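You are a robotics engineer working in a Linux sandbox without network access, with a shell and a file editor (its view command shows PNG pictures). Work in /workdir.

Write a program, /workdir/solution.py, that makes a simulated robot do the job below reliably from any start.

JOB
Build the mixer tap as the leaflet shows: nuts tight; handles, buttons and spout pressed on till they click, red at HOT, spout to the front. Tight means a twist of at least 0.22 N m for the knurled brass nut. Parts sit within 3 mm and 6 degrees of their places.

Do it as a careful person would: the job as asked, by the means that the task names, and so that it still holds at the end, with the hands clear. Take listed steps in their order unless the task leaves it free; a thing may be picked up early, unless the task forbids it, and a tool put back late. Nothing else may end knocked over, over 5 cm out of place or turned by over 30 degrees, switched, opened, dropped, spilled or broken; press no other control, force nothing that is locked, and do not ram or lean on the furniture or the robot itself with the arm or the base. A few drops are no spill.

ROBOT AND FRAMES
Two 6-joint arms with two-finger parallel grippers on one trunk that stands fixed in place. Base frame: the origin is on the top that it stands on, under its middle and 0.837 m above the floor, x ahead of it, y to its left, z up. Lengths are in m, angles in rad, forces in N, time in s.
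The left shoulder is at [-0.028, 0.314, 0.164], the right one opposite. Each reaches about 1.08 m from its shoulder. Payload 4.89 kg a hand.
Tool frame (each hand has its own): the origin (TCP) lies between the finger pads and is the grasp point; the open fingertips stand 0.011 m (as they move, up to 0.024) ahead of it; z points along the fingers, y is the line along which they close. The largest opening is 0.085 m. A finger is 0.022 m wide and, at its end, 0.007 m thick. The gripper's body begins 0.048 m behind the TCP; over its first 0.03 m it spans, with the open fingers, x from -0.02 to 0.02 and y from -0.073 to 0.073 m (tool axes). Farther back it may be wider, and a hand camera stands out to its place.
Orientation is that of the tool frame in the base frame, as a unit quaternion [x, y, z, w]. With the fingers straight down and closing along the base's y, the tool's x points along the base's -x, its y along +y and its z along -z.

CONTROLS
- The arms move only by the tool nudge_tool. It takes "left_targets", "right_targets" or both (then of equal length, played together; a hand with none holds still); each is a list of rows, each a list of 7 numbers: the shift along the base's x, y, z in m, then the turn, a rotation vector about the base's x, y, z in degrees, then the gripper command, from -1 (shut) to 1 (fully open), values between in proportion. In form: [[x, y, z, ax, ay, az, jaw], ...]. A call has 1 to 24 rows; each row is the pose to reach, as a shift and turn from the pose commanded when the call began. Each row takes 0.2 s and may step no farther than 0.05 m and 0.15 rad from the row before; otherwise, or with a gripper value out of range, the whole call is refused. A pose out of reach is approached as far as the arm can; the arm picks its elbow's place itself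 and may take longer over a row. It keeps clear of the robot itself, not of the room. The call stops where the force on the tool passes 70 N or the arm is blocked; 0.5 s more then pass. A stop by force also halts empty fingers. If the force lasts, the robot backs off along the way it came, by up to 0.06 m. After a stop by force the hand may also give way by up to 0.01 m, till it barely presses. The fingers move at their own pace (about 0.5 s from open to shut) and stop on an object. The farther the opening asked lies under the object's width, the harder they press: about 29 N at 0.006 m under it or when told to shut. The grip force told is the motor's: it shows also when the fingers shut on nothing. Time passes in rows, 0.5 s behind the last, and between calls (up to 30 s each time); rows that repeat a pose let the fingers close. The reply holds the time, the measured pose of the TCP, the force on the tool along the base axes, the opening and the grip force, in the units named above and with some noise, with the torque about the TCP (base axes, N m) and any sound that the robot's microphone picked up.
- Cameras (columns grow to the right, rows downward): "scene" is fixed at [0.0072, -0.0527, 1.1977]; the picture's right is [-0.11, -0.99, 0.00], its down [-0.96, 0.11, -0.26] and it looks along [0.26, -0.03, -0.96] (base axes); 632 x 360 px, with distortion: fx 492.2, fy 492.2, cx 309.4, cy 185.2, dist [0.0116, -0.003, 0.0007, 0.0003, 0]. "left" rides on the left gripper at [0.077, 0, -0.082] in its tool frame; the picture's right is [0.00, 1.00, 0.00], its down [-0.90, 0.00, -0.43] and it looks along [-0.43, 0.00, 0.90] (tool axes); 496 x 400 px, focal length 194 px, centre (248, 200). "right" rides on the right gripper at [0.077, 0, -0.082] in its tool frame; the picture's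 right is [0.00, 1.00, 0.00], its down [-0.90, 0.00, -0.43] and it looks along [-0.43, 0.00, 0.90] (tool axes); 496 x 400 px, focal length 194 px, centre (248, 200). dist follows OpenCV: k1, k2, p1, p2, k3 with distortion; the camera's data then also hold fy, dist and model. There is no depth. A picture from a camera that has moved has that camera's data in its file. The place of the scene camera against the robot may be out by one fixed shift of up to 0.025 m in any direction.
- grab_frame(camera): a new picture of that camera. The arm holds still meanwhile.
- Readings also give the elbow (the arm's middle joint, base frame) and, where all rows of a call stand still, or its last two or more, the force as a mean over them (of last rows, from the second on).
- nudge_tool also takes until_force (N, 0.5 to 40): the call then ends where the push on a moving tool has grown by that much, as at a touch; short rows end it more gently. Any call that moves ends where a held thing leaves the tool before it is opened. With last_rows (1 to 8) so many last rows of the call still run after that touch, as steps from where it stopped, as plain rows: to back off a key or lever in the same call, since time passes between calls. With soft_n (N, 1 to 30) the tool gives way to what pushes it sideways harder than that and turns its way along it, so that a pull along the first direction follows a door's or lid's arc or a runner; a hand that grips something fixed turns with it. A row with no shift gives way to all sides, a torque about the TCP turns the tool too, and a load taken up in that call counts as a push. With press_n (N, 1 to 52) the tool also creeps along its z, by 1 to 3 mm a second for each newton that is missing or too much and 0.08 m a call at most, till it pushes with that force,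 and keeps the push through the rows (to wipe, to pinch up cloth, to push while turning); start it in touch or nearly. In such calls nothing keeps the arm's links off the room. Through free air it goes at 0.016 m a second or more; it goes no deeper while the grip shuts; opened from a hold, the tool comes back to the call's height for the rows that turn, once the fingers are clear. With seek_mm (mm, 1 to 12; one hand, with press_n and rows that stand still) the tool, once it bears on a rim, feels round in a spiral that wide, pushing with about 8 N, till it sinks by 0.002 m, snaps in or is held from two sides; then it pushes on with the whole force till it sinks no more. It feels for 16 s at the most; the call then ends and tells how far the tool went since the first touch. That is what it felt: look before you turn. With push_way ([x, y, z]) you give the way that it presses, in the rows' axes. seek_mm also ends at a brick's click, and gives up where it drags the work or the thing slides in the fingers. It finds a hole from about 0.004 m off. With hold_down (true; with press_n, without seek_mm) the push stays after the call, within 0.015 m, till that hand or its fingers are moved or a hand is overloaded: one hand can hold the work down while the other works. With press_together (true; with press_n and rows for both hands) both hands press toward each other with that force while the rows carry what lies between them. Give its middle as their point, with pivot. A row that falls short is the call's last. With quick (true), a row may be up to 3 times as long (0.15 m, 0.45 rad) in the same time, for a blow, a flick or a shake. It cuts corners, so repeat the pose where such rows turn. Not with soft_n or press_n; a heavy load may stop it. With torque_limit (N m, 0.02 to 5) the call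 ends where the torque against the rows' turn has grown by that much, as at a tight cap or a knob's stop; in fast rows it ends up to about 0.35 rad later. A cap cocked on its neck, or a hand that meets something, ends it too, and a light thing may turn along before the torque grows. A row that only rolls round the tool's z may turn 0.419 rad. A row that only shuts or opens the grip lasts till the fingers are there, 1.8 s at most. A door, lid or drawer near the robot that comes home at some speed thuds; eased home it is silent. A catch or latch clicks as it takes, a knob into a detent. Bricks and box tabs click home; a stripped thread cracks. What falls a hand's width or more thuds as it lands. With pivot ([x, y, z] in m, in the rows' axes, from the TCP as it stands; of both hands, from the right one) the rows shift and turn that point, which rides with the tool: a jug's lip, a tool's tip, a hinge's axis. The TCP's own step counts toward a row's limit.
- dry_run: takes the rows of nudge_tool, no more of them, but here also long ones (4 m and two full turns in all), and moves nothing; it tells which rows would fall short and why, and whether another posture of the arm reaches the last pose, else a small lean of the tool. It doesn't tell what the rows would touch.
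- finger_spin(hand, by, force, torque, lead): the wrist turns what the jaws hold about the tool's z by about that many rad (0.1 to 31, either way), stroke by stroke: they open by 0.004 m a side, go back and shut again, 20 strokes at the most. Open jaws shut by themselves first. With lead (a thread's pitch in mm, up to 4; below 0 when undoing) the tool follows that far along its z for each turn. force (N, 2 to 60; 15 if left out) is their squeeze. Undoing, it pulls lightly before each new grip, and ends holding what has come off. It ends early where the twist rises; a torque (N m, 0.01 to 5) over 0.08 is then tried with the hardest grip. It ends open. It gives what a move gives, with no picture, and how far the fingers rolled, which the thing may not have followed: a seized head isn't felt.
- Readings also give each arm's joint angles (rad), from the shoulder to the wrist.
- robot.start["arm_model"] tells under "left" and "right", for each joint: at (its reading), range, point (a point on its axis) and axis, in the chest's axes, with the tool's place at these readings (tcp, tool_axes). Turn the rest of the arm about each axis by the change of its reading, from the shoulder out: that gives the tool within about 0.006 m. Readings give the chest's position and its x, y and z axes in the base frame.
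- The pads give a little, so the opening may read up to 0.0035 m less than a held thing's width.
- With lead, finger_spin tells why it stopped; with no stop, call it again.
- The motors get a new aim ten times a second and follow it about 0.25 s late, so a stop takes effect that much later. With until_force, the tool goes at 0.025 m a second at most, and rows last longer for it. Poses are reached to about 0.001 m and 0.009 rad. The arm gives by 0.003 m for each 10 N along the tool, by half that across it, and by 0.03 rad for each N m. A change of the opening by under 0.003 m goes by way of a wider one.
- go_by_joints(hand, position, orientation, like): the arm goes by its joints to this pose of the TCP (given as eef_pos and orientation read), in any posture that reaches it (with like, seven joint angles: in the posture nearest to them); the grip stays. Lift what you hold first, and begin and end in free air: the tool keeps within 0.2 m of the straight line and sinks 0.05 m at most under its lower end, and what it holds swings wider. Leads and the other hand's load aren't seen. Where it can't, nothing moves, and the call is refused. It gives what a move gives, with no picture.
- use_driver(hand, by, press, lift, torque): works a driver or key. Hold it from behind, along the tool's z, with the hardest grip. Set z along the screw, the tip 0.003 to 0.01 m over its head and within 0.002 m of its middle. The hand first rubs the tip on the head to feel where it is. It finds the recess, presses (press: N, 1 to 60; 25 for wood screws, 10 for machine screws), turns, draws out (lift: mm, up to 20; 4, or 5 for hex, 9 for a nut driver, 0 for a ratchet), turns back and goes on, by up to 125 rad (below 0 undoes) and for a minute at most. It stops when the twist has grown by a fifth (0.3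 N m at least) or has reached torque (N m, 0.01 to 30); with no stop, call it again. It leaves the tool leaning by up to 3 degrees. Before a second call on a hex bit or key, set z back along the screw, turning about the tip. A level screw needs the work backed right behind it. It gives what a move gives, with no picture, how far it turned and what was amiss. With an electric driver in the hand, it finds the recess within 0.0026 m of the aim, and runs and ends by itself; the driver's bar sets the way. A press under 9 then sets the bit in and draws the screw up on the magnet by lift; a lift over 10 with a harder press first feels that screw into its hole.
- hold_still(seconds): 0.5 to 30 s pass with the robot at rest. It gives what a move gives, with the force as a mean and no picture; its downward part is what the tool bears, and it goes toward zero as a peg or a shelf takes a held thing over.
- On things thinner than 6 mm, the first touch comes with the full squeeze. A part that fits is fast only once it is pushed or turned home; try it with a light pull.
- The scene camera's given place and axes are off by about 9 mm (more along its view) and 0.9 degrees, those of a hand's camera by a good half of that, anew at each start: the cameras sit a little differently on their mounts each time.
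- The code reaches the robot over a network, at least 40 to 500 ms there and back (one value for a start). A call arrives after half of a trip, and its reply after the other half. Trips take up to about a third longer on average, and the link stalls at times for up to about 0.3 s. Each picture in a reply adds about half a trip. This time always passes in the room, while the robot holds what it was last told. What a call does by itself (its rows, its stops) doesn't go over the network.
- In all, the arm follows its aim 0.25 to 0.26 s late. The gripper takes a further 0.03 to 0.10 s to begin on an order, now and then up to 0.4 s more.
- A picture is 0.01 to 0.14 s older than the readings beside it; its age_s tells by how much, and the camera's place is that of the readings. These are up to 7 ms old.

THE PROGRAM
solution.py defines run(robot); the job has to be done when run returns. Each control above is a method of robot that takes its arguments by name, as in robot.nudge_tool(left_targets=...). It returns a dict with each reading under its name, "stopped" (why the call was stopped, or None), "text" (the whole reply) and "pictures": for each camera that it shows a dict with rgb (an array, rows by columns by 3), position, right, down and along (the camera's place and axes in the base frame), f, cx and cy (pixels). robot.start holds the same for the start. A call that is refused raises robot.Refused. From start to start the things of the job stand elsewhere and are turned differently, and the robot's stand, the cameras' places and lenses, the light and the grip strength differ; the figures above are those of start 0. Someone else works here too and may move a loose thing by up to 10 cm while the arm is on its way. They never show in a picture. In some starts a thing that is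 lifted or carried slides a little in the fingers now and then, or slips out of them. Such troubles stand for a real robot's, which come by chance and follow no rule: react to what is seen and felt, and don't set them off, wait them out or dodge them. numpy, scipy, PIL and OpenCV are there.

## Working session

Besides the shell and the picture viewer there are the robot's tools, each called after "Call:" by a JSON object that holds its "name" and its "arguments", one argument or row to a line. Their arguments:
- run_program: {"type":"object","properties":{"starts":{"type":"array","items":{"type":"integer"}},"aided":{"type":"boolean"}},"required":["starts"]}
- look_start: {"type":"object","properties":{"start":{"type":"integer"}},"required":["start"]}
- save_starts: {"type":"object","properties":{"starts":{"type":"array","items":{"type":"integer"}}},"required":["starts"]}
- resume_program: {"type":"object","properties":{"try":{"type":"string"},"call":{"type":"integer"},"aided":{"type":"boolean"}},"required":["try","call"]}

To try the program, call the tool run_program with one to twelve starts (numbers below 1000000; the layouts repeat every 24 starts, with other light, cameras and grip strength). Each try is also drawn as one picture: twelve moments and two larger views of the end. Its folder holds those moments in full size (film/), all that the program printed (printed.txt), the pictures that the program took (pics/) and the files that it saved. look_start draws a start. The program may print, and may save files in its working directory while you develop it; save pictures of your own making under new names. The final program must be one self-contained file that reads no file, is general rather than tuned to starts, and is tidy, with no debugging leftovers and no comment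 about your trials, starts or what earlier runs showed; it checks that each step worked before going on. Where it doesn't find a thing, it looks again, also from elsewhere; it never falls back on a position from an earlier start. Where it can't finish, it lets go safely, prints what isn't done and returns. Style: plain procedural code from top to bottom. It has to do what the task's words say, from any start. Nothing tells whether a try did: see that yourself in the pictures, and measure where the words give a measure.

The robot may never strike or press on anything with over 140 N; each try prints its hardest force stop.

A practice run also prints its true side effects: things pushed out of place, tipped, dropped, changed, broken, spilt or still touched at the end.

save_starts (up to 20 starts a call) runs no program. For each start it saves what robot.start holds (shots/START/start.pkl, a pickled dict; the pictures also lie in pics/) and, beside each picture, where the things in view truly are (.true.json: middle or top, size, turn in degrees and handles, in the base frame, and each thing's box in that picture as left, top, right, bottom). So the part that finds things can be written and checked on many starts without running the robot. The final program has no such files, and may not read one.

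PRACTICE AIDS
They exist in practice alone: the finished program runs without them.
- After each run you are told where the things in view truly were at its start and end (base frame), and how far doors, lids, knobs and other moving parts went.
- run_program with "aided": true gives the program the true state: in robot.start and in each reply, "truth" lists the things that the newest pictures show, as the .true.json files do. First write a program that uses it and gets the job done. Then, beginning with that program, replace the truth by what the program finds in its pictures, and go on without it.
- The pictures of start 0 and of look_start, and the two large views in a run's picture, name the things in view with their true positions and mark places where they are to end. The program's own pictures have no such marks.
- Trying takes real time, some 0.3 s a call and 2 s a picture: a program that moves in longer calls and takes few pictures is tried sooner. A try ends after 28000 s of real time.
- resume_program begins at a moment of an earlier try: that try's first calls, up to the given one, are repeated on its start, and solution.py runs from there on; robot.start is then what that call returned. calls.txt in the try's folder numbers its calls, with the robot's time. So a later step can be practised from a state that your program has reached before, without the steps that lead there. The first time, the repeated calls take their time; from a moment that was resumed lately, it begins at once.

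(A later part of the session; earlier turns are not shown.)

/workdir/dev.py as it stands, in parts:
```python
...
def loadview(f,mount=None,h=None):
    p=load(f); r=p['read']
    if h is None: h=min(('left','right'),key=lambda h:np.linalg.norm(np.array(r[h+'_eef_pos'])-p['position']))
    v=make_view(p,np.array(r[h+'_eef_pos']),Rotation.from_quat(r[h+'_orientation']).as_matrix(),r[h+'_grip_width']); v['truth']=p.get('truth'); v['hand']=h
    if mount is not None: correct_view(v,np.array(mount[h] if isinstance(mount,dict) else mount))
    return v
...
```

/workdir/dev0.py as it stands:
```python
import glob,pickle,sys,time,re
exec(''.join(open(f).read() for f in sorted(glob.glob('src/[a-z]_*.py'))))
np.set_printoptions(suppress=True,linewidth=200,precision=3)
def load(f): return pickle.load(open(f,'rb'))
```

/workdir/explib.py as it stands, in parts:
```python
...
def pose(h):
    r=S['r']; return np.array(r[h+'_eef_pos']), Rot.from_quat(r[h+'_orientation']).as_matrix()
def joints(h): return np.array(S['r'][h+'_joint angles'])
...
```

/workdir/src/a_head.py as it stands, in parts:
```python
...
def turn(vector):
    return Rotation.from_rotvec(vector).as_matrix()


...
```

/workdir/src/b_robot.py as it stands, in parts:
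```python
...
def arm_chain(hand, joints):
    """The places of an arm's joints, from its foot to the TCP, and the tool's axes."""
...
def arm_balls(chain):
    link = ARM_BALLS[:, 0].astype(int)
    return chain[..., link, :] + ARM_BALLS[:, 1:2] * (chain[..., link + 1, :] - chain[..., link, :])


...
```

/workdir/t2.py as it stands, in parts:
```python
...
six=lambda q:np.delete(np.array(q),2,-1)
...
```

```bash
cd /workdir && cat >> t2.py <<'E'
print('--- pole')
def closest(h,q):
    chain,tool=arm_chain(h,q); b=arm_balls(chain); keep=ARM_BALLS[:,0]>0
    d=np.hypot(b[:,0]+0.01,b[:,1])-ARM_BALLS[:,2]; d[~keep]=1; i=d.argmin(); return d[i],b[i],ARM_BALLS[i,0]
o2=sorted([(closest(o[1],o[3]),o[1]) for o in ok],key=lambda x:x[0][0])
for x in o2[:60:4]: print('ok',x)
for b in bad:
    if b[0].argmin() in(1,5): print('bad',closest(b[2],b[4]),b[2],b[1],b[0].min().round(3),b[5][45:100])
rows=[]
for f in glob.glob('runs/0[012]*/s*.pkl'):
    r=load(f)['read']
    for h in HANDS: rows.append((closest(h,six(r[h+'_joint angles'])),h,f))
rows.sort(key=lambda x:x[0][0])
for x in rows[:8]: print('real',x)
E
python3 t2.py | sed -n '/--- pole/,$p'
```

```text
--- pole
ok ((np.float64(-0.028731060384955202), array([0.012, 0.022, 0.376]), np.float64(2.0)), 'left')
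ok ((np.float64(-0.016922706936802527), array([ 0.006, -0.038,  0.389]), np.float64(1.0)), 'right')
ok ((np.float64(-0.012849134870288319), array([0.036, 0.008, 0.351]), np.float64(2.0)), 'left')
ok ((np.float64(-0.010165689619408141), array([0.009, 0.046, 0.415]), np.float64(2.0)), 'left')
ok ((np.float64(-0.006691041631765461), array([0.043, 0.002, 0.338]), np.float64(2.0)), 'left')
ok ((np.float64(-0.0034375420349220046), array([-0.035, -0.051,  0.409]), np.float64(2.0)), 'right')
ok ((np.float64(-0.0022178287340827857), array([0.044, 0.019, 0.375]), np.float64(2.0)), 'left')
ok ((np.float64(-0.000568963503593832), array([ 0.017, -0.053,  0.427]), np.float64(2.0)), 'right')
ok ((np.float64(0.0018023598245461292), array([-0.009,  0.062,  0.433]), np.float64(2.0)), 'left')
ok ((np.float64(0.0030323006113713025), array([0.017, 0.057, 0.432]), np.float64(2.0)), 'left')
ok ((np.float64(0.003444753215484181), array([0.031, 0.048, 0.422]), np.float64(2.0)), 'left')
ok ((np.float64(0.006801661681298185), array([0.037, 0.048, 0.422]), np.float64(2.0)), 'left')
ok ((np.float64(0.008190533731307292), array([0.057, 0.013, 0.363]), np.float64(2.0)), 'left')
ok ((np.float64(0.008644937978781464), array([0.044, 0.042, 0.413]), np.float64(2.0)), 'left')
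ok ((np.float64(0.009172185299068991), array([0.034, 0.054, 0.43 ]), np.float64(2.0)), 'left')
bad (np.float64(-0.015793430091845473), array([-0.021, -0.043,  0.36 ]), np.float64(2.0)) right 0.016 -0.055 row 10: the arm would meet the robot's body; short by 0
bad (np.float64(-0.008244690042320563), array([-0.052, -0.031,  0.368]), np.float64(2.0)) right 0.003 -0.045 the arm would meet the robot's body; short by 0.003 m a
bad (np.float64(-0.027205116944546283), array([-0.042,  0.008,  0.273]), np.float64(2.0)) right 0.011 -0.067 the arm would meet the robot's body; short by 0.011 m a
bad (np.float64(0.022870494575220043), array([-0.07 , -0.057,  0.402]), np.float64(2.0)) right 0.004 -0.016 , 12 (row 8: the arm would meet the robot's body; short
bad (np.float64(-0.01671238052755606), array([ 0.   , -0.042,  0.366]), np.float64(2.0)) right 0.023 -0.054 2 (row 9: the arm would meet the robot's body; short by
bad (np.float64(0.04304646513469047), array([-0.099, -0.052,  0.376]), np.float64(2.0)) right 0.007 0.004 , 12 (row 8: the arm would meet the robot's body; short
bad (np.float64(-0.014139084407640681), array([-0.036, -0.038,  0.387]), np.float64(2.0)) right 0.023 -0.054 2 (row 9: the arm would meet the robot's body; short by
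bad (np.float64(0.025475820175883235), array([-0.076, -0.054,  0.394]), np.float64(2.0)) right 0.022 -0.014 11: the arm would meet the robot's body; short by 0.022
bad (np.float64(0.0019043501559600842), array([-0.041, -0.036,  0.37 ]), np.float64(5.0)) right 0.03 -0.034 the arm would meet the robot's body; short by 0.03 m an
bad (np.float64(0.009151415361133619), array([0.03 , 0.057, 0.433]), np.float64(2.0)) left 0.023 -0.031 1: the arm would meet the robot's body; short by 0.023 
bad (np.float64(-0.010808294722580096), array([0.039, 0.007, 0.349]), np.float64(2.0)) left 0.003 -0.051 he arm would meet the robot's body; short by 0.003 m an
bad (np.float64(0.03951136933563121), array([0.   , 0.099, 0.478]), np.float64(2.0)) left 0.005 -0.0 1: the arm would meet the robot's body; short by 0.005 
bad (np.float64(-0.0059318854083842895), array([0.024, 0.042, 0.411]), np.float64(2.0)) left 0.014 -0.043 1: the arm would meet the robot's body; short by 0.014 
bad (np.float64(-0.007147276933897571), array([-0.022,  0.051,  0.415]), np.float64(2.0)) left 0.03 -0.045 1: the arm would meet the other arm; short by 0.03 m an
bad (np.float64(7.011175197606939e-05), array([-0.024,  0.058,  0.424]), np.float64(2.0)) left 0.018 -0.04 he arm would meet the other arm; short by 0.018 m and 0
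bad (np.float64(0.024684599847203156), array([0.015, 0.081, 0.461]), np.float64(2.0)) left 0.024 -0.015 1: the arm would meet the other arm; short by 0.024 m a
bad (np.float64(0.02918799258055696), array([0.027, 0.081, 0.463]), np.float64(2.0)) left 0.005 -0.011 1: the arm would meet the robot's body; short by 0.005 
bad (np.float64(-0.005887125963959995), array([0.03 , 0.036, 0.404]), np.float64(2.0)) left 0.028 -0.044 he arm would meet the other arm; short by 0.028 m and 0
bad (np.float64(0.05336597685385547), array([0.028, 0.107, 0.49 ]), np.float64(2.0)) left 0.006 0.015 ow 10: the arm would meet the robot's body; short by 0.
bad (np.float64(-0.0066649875401931236), array([-0.016,  0.053,  0.419]), np.float64(2.0)) left 0.018 -0.046 ow 10: the arm would meet the other arm; short by 0.018
bad (np.float64(-0.014472418367494015), array([ 0.031, -0.019,  0.271]), np.float64(2.0)) left 0.018 -0.054 he arm would meet the robot's body; short by 0.018 m an
bad (np.float64(0.011287700699652264), array([-0.037,  0.066,  0.43 ]), np.float64(2.0)) left 0.031 -0.029 he arm would meet the other arm; short by 0.031 m and 0
bad (np.float64(-0.029869929362105353), array([0.011, 0.022, 0.375]), np.float64(2.0)) left 0.035 -0.066 1: the arm would meet the other arm; short by 0.035 m a
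bad (np.float64(-0.004922871237671142), array([0.026, 0.042, 0.411]), np.float64(2.0)) left 0.004 -0.042 1: the arm would meet the robot's body; short by 0.004 
bad (np.float64(0.04078734288872718), array([0.022, 0.096, 0.478]), np.float64(2.0)) left 0.013 0.001 he arm would meet the other arm; short by 0.013 m and 0
bad (np.float64(0.03036932003463215), array([0.006, 0.089, 0.469]), np.float64(2.0)) left 0.023 -0.01 1: the arm would meet the other arm; short by 0.023 m a
bad (np.float64(0.05078284196775762), array([0.012, 0.109, 0.49 ]), np.float64(2.0)) left 0.013 0.013 he arm would meet the robot's body; short by 0.013 m an
bad (np.float64(0.009048099593242973), array([0.004, 0.068, 0.444]), np.float64(2.0)) left 0.025 -0.03 he arm would meet the other arm; short by 0.025 m and 0
bad (np.float64(-0.012149518968575176), array([ 0.004, -0.031,  0.298]), np.float64(5.0)) left 0.004 -0.05 he arm would meet the robot's body; short by 0.004 m an
bad (np.float64(-0.03317030709012781), array([0.007, 0.021, 0.372]), np.float64(2.0)) left 0.026 -0.068 he arm would meet the other arm; short by 0.026 m and 0
bad (np.float64(-0.015708039950746024), array([ 0.033, -0.009,  0.309]), np.float64(2.0)) left 0.017 -0.056 he arm would meet the robot's body; short by 0.017 m an
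bad (np.float64(0.03502758128987227), array([-0.027,  0.094,  0.466]), np.float64(2.0)) left 0.009 -0.005 1: the arm would meet the other arm; short by 0.009 m a
bad (np.float64(-0.036912475269363115), array([0.013, 0.001, 0.331]), np.float64(2.0)) left 0.035 -0.07 1: the arm would meet the other arm; short by 0.035 m a
bad (np.float64(-0.04435016102496539), array([-0.   ,  0.012,  0.352]), np.float64(2.0)) left 0.004 -0.084 he arm would meet the other arm; short by 0.004 m and 0
bad (np.float64(0.010381290715021939), array([0.04 , 0.025, 0.233]), np.float64(5.0)) left 0.004 -0.044 he arm would meet the robot's body; short by 0.004 m an
bad (np.float64(-0.012427107128680455), array([0.014, 0.023, 0.256]), np.float64(5.0)) left 0.028 -0.055 he arm would meet the robot's body; short by 0.028 m an
real ((np.float64(0.003923567660406815), array([0.04 , 0.04 , 0.411]), np.float64(2.0)), 'left', 'runs/006_start1/s009_left.pkl')
real ((np.float64(0.003923567660406815), array([0.04 , 0.04 , 0.411]), np.float64(2.0)), 'left', 'runs/006_start1/s010_scene.pkl')
real ((np.float64(0.004728887226820452), array([0.048, 0.029, 0.393]), np.float64(2.0)), 'left', 'runs/011_start0/s009_pre.pkl')
real ((np.float64(0.004728887226820452), array([0.048, 0.029, 0.393]), np.float64(2.0)), 'left', 'runs/012_start0/s011_pre.pkl')
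real ((np.float64(0.005381259790595741), array([0.044, 0.037, 0.406]), np.float64(2.0)), 'left', 'runs/011_start0/s010_held.pkl')
real ((np.float64(0.005381259790595741), array([0.044, 0.037, 0.406]), np.float64(2.0)), 'left', 'runs/012_start0/s012_held.pkl')
real ((np.float64(0.012922651315143655), array([0.058, 0.025, 0.387]), np.float64(2.0)), 'left', 'runs/010_start0/s007_button.pkl')
real ((np.float64(0.016477804997036813), array([0.05 , 0.048, 0.422]), np.float64(2.0)), 'left', 'runs/010_start0/s009_riser.pkl')
```

```bash
cd /workdir && cat > t4.py <<'E'
from dev0 import *
M0={'left':[3.78,-1.43,-7.17,0.17,0.08,0.06],'right':[1.28,-6.94,6.25,0.14,-0.39,-0.24]}
def cam(f):
    p=load(f); r=p['read']; h=min(HANDS,key=lambda h:np.linalg.norm(np.array(r[h+'_eef_pos'])-p['position']))
    A=np.column_stack([p[k] for k in('right','down','along')]); m=np.array(M0[h])
    return p['rgb'],np.array(p['position'])+A@m[:3]*MM,A@turn(np.radians(m[3:]))
fs=[f for f in sorted(glob.glob('runs/009_start0/s*.pkl')+glob.glob('runs/024*/s*hand.pkl')+glob.glob('runs/007_start0/s*t.pkl'))]
ims=[]
for f in fs:
    rgb,c,A=cam(f); P=np.array([[-0.01,0,z] for z in np.arange(0,0.8,0.05)]); L=(P-c)@A; u=np.array([247.5,199.5])+193.5*L[:,:2]/L[:,2:]
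    ok=(L[:,2]>0)&(u>0).all(1)&(u<[496,400]).all(1)
    if ok[4:].sum()>=1:
        im=(255*(rgb[...,::-1]/255.)**0.6).astype(np.uint8).copy()
        for k in np.nonzero(ok)[0]: cv2.circle(im,tuple(u[k].astype(int)),1,(0,255,0),-1)
        cv2.putText(im,f[5:],(3,14),0,0.5,(0,255,0),1); ims.append((ok.sum(),im))
ims=[i[1] for i in sorted(ims,key=lambda x:-x[0])][:6]
while len(ims)%3: ims.append(ims[0]*0)
cv2.imwrite('v/a.png',np.vstack([np.hstack(ims[i:i+3]) for i in range(0,len(ims),3)]))
E
python3 t4.py
```

```text
(no output)
```

View /workdir/v/a.png

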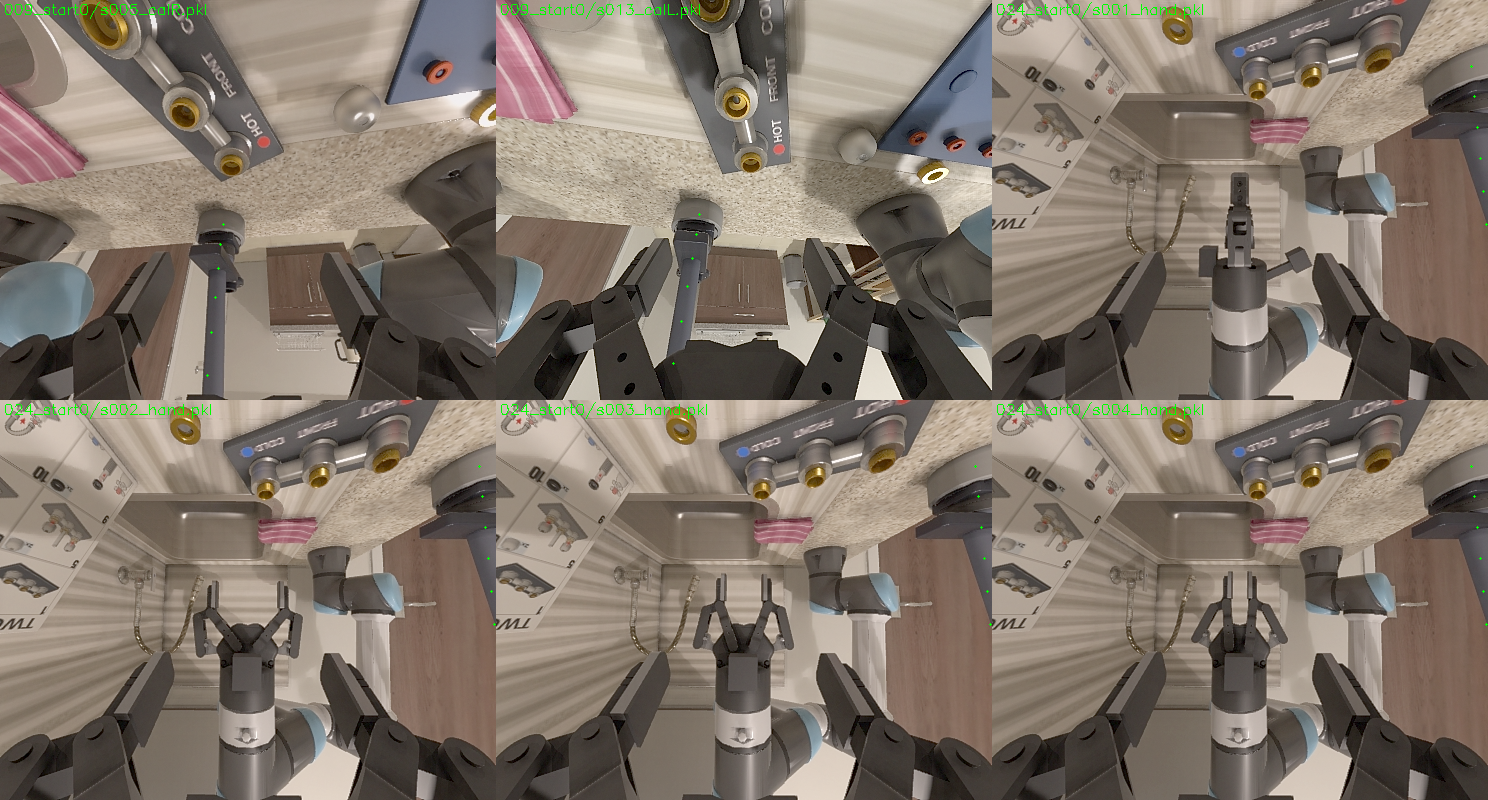

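```bash
cd /workdir; cat e6.py e7.py e8.py | head -150; python3 - <<'E'
import pickle
L=pickle.load(open('layouts.pkl','rb'))
for i in range(24):
    for t in L[i]:
        if 'leaflet' in t['name'] or 'tray' in t['name'] or 'swan' in t['name'] and i<5: print(i,t)
E
```

```text
C=np.array([0.2631,-0.0432]); U=np.array([np.cos(np.radians(22.5)),np.sin(np.radians(22.5))])
SK=[C-U*0.076,C,C+U*0.076]
def yawof(h):
    R=pose(h)[1]; return np.degrees(np.arctan2(R[1,1],R[0,1]))-90
def arc(h,z,y0,y1,step=8,hold=0,**kw):
    n=int(np.ceil(abs(y1-y0)/step))
    return play(h,[tilted(SK[2],z,y0+(y1-y0)*k/n,20,0.036) for k in range(1,n+1)],hold,**kw)
def run(robot):
    begin(robot); h='left'
    setjaw(h,0.046,2); p,R=pose(h); move(h,p-R[:,2]*0.05); move(h,S['cmd'][h][0]+[0,0,0.12]); move(h,None,down(-90))
    p,R=tilted([0.189,-0.38],0.006,-180,20,0.036); setjaw(h,0.05)
    move(h,p+[0,0,0.2],down(-110)); move(h,None,R); dry(h,p,R); move(h,p+[0,0,0.01]); move(h,p); settle(h,p); setjaw(h,0,5); say('grip',h)
    move(h,p+[0,0,0.2]); s=SK[2]; p,R=tilted(s,0.006+0.108,-108,20,0.036)
    travel(h,p,R,0.23); settle(h,p); 
    move(h,p-[0,0,0.028],step=0.005,until_force=3); settle(h,p-[0,0,0.03]); say('over2',h)
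    move(h,p-[0,0,0.06],step=0.002,until_force=3); say('down',h); z=0.0585
    for k in range(16):
        r=arc(h,z,-108,-198,torque_limit=0.15); say('stroke %.1f'%yawof(h),h)
        setjaw(h,0.046,2); z=max(z-0.0004,0.0545); arc(h,z,(yawof(h)+20)%-360-20,-108); setjaw(h,0,3)
        if r['stopped']: break
    r=arc(h,z,-108,-148,step=3,torque_limit=0.33); say('final %.1f'%yawof(h),h)
    setjaw(h,0.05,2); move(h,S['cmd'][h][0]+[0,0,0.13]); move(h,[*s,0.21],down(-120)); q=snap(h,'nut'); tr(q,'nut'); tr(q,'body')
    for k,xy,y0,y1 in [(0,[0.216,-0.222],-90,22),(2,[0.474,-0.154],-60,-158)]:
        p=grab(h,xy,0.006,0.044,down(y0),0.06,0.22); up=p[2]; s=SK[k]
        move(h,[*xy,0.22]); tr(snap(h,'held'),'cover')
        travel(h,[*s,0.11+up],down(y1),0.22); settle(h,[*s,0.106+up]); snap(h,'over')
        move(h,[*s,0.075+up],step=0.005,until_force=3); settle(h,[*s,0.072+up]); say('over2 up=%.4f'%up,h)
        move(h,[*s,0.04+up],step=0.002,until_force=3); say('down',h); tr(snap(h,'down'),'cover')
        setjaw(h,0.056); move(h,[*s,0.2]); tr(snap(h,'in'),'cover')
    for k,xy,y0,y1 in [(0,[0.3772,-0.440],-45,22.5-45),(2,[0.371,-0.534],-73-45,-157.5+45)]:
        p=grab(h,xy,0.019,0.038,down(y0),0.052,0.24); up=p[2]-0.01; s=SK[k]
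        move(h,[*xy,0.24]); tr(snap(h,'held'),'handle')
        travel(h,[*s,0.11+up],down(y1),0.24); settle(h,[*s,0.106+up]); tr(snap(h,'over'),'handle'); say('over up=%.4f'%up,h)
        move(h,[*s,0.07+up],step=0.002,until_force=3); say('down',h); tr(snap(h,'down'),'handle')
        for f in (5,10,10,10):
            r=move(h,[*s,0.07+up],step=0.002,until_force=f); say('press',h); log([l for l in r['text'].split('\n') if 'sound' in l or 'click' in l]); tr(snap(h,'press'),'handle')
        setjaw(h,0.052); move(h,[*s,0.2]); tr(snap(h,'in'),'handle')
C=np.array([0.2647,-0.044]); U=np.array([np.cos(np.radians(22.3)),np.sin(np.radians(22.3))])
SK=[C-U*0.076,C,C+U*0.076]
def snd(r): log('   ',[l for l in r['text'].split('\n') if 'sound' in l or 'click' in l or 'heard' in l],r.get('right_mean force'))
def run(robot):
    begin(robot); h='left'
    for k,xy,y in [(2,[0.334,-0.016],-158)]:
        p=grab(h,xy,0.075,0.044,down(y),0.056,0.2)
        r=still(h,press_n=8,seek_mm=3); say('seek',h)
        setjaw(h,0.056); move(h,[*xy,0.2]); r=snap(h,'in'); tr(r,'cover'); tr(r,'cartr')
    move(h,[0.3,0.2,0.28],down(0))
    h='right'; q=joints(h); q[0]=-0.5; movej(h,q); movej(h,ik(h,[0.42,-0.45,0.3],down(-45)))
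    for k,xy,y0,y1 in [(2,[0.371,-0.534],-73+45,22.2+135)]:
        p=grab(h,xy,0.019,0.038,down(y0),0.052,0.22); up=p[2]-0.01; s=SK[k]
        move(h,[*xy,0.22]); tr(snap(h,'held'),'handle'); move(h,[0.4,-0.3,0.22],down(60))
        travel(h,[*s,0.11+up],down(y1),0.22); settle(h,[*s,0.106+up]); tr(snap(h,'over'),'handle'); say('over up=%.4f'%up,h)
        r=move(h,[*s,0.07+up],step=0.002,until_force=3); say('down',h); tr(snap(h,'down'),'handle')
        if pose(h)[0][2]-up>0.097:
            r=still(h,press_n=8,seek_mm=3); say('seek',h); snd(r); tr(snap(h,'seek'),'handle')
        for f in (10,20,30,40):
            r=still(h,6,press_n=f); say('press %d'%f,h); snd(r); tr(snap(h,'press'),'handle')
        setjaw(h,0.052); move(h,[*s,0.2]); tr(snap(h,'in'),'handle')
    for k,xy,y0,y1 in [(2,[0.2478,-0.524],-45,22.2+135)]:
        move(h,[0.4,-0.3,0.22],down(60)); move(h,[0.33,-0.45,0.22],down(-30))
        p=grab(h,xy,0.021,0.018,down(y0),0.03,0.22); up=p[2]-0.019; s=SK[k]
        move(h,[*xy,0.22]); tr(snap(h,'held'),'button'); move(h,[0.37,-0.35,0.22],down(50))
        travel(h,[*s,0.125+up],down(y1),0.22); settle(h,[*s,0.12+up]); tr(snap(h,'over'),'button'); say('over up=%.4f'%up,h)
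        r=move(h,[*s,0.09+up],step=0.002,until_force=3); say('down',h); tr(snap(h,'down'),'button')
        r=still(h,press_n=8,seek_mm=3); say('seek',h); snd(r); tr(snap(h,'seek'),'button')
        for f in (10,20,30):
            r=still(h,6,press_n=f); say('press %d'%f,h); snd(r); tr(snap(h,'press'),'button')
        setjaw(h,0.03); move(h,[*s,0.2]); tr(snap(h,'in'),'button')
C=np.array([0.2647,-0.044]); U=np.array([np.cos(np.radians(22.3)),np.sin(np.radians(22.3))])
SK=[C-U*0.076,C,C+U*0.076]
def snd(r): log('   ',[l for l in r['text'].split('\n') if 'sound' in l or 'click' in l or 'heard' in l],r.get('right_mean force'))
def run(robot):
    begin(robot); h='right'; up=0.0316; s=SK[2]
    if 1:
        settle(h,[*s,0.106+up]); tr(snap(h,'over'),'handle'); say('over up=%.4f'%up,h)
        r=move(h,[*s,0.07+up],step=0.002,until_force=3); say('down',h); tr(snap(h,'down'),'handle')
        if pose(h)[0][2]-up>0.097:
            r=still(h,press_n=8,seek_mm=3); say('seek',h); snd(r); tr(snap(h,'seek'),'handle')
        for f in (10,20,30,40):
            r=still(h,6,press_n=f); say('press %d'%f,h); snd(r); tr(snap(h,'press'),'handle')
        setjaw(h,0.052); move(h,[*s,0.2]); tr(snap(h,'in'),'handle')
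    for k,xy,y0,y1 in [(2,[0.247,-0.526],-45,22.2+135)]:
        move(h,[0.4,-0.3,0.22],down(60)); move(h,[0.33,-0.45,0.22],down(-30))
        p=grab(h,xy,0.021,0.018,down(y0),0.03,0.22); up=p[2]-0.019; s=SK[k]
        move(h,[*xy,0.22]); tr(snap(h,'held'),'button'); move(h,[0.37,-0.35,0.22],down(50))
        travel(h,[*s,0.12+up],down(y1),0.22); settle(h,[*s,0.12+up]); tr(snap(h,'over'),'button'); say('over up=%.4f'%up,h)
        r=move(h,[*s,0.09+up],step=0.002,until_force=3); say('down',h); tr(snap(h,'down'),'button')
        r=still(h,press_n=8,seek_mm=3); say('seek',h); snd(r); tr(snap(h,'seek'),'button')
        for f in (10,20,30):
            r=still(h,6,press_n=f); say('press %d'%f,h); snd(r); tr(snap(h,'press'),'button')
        setjaw(h,0.03); move(h,[*s,0.2]); tr(snap(h,'in'),'button')
    for name,xy,zt,w,y0,z0 in [('spring',[0.512,-0.439],0.035,0.024,-170,0.0635),('collar',[0.188,-0.553],0.002,0.028,-90,0.1235)]:
        s=SK[1]
        move(h,[0.4,-0.3,0.24],down(60)); move(h,[0.36,-0.5,0.24],down(-50))
        p=grab(h,xy,zt,w,down(y0),w+0.012,0.24); up=p[2]
        move(h,[*xy,0.24]); tr(snap(h,'held'),name); move(h,[0.36,-0.5,0.24],down(-50)); move(h,[0.37,-0.35,0.24],down(50))
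        travel(h,[*s,0.155+up],down(112),0.24); settle(h,[*s,0.155+up]); tr(snap(h,'over'),name); say('over up=%.4f'%up,h)
        r=move(h,[*s,0.14+up],step=0.002,until_force=2); say('down',h)
        r=move(h,[*s,z0-0.01+up],step=0.005,until_force=2); say('down',h); tr(snap(h,'down'),name)
        setjaw(h,w+0.012); move(h,[*s,0.22]); tr(snap(h,'in'),name)
    move(h,[0.4,-0.3,0.24],down(30)); move(h,[0.44,-0.43,0.24],down(-90))
    xy=[0.441,-0.434]; p=grab(h,xy,0.065,0.016,down(-90),0.03,0.24); up=p[2]-0.01
    move(h,[*xy,0.26]); tr(snap(h,'held'),'swan'); say('held',h); move(h,[0.37,-0.35,0.26],down(-68))
    travel(h,[*s,0.156+up],down(-67.7),0.26); settle(h,[*s,0.156+up]); tr(snap(h,'over'),'swan'); say('over up=%.4f'%up,h)
    r=move(h,[*s,0.12+up],step=0.002,until_force=3); say('down',h); tr(snap(h,'down'),'swan')
    if pose(h)[0][2]-up>0.147:
        r=still(h,press_n=8,seek_mm=3); say('seek',h); snd(r); tr(snap(h,'seek'),'swan')
    for f in (10,20,30,40):
        r=still(h,6,press_n=f); say('press %d'%f,h); snd(r); tr(snap(h,'press'),'swan')
    setjaw(h,0.03); move(h,[*s,0.31]); r=snap(h,'in'); tr(r,'swan'); tr(r,'collar'); tr(r,'spring')
    move(h,[0.42,-0.1,0.31]); move(h,[0.40,0.01,0.2],down(-160,30)); snap(h,'side')
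1 {'name': 'swan neck', 'centre': [0.392, -0.484, 0.072], 'size': [0.024, 0.126, 0.123], 'yaw': 0.0, 'tilt': 0, 'foot_top_z': [0.01, 0.133]}
2 {'name': 'mixer tap leaflet', 'centre': [0.645, -0.215, 0.133], 'size': [0.42, 0.193, 0.265], 'yaw': -90.0, 'tilt': 0, 'foot_top_z': [0.0, 0.265]}
2 {'name': 'swan neck', 'centre': [0.438, -0.531, 0.072], 'size': [0.024, 0.126, 0.123], 'yaw': 3.0, 'tilt': 0, 'foot_top_z': [0.01, 0.133]}
4 {'name': 'swan neck', 'centre': [0.392, -0.484, 0.072], 'size': [0.024, 0.126, 0.123], 'yaw': 0.0, 'tilt': 0, 'foot_top_z': [0.01, 0.133]}
```

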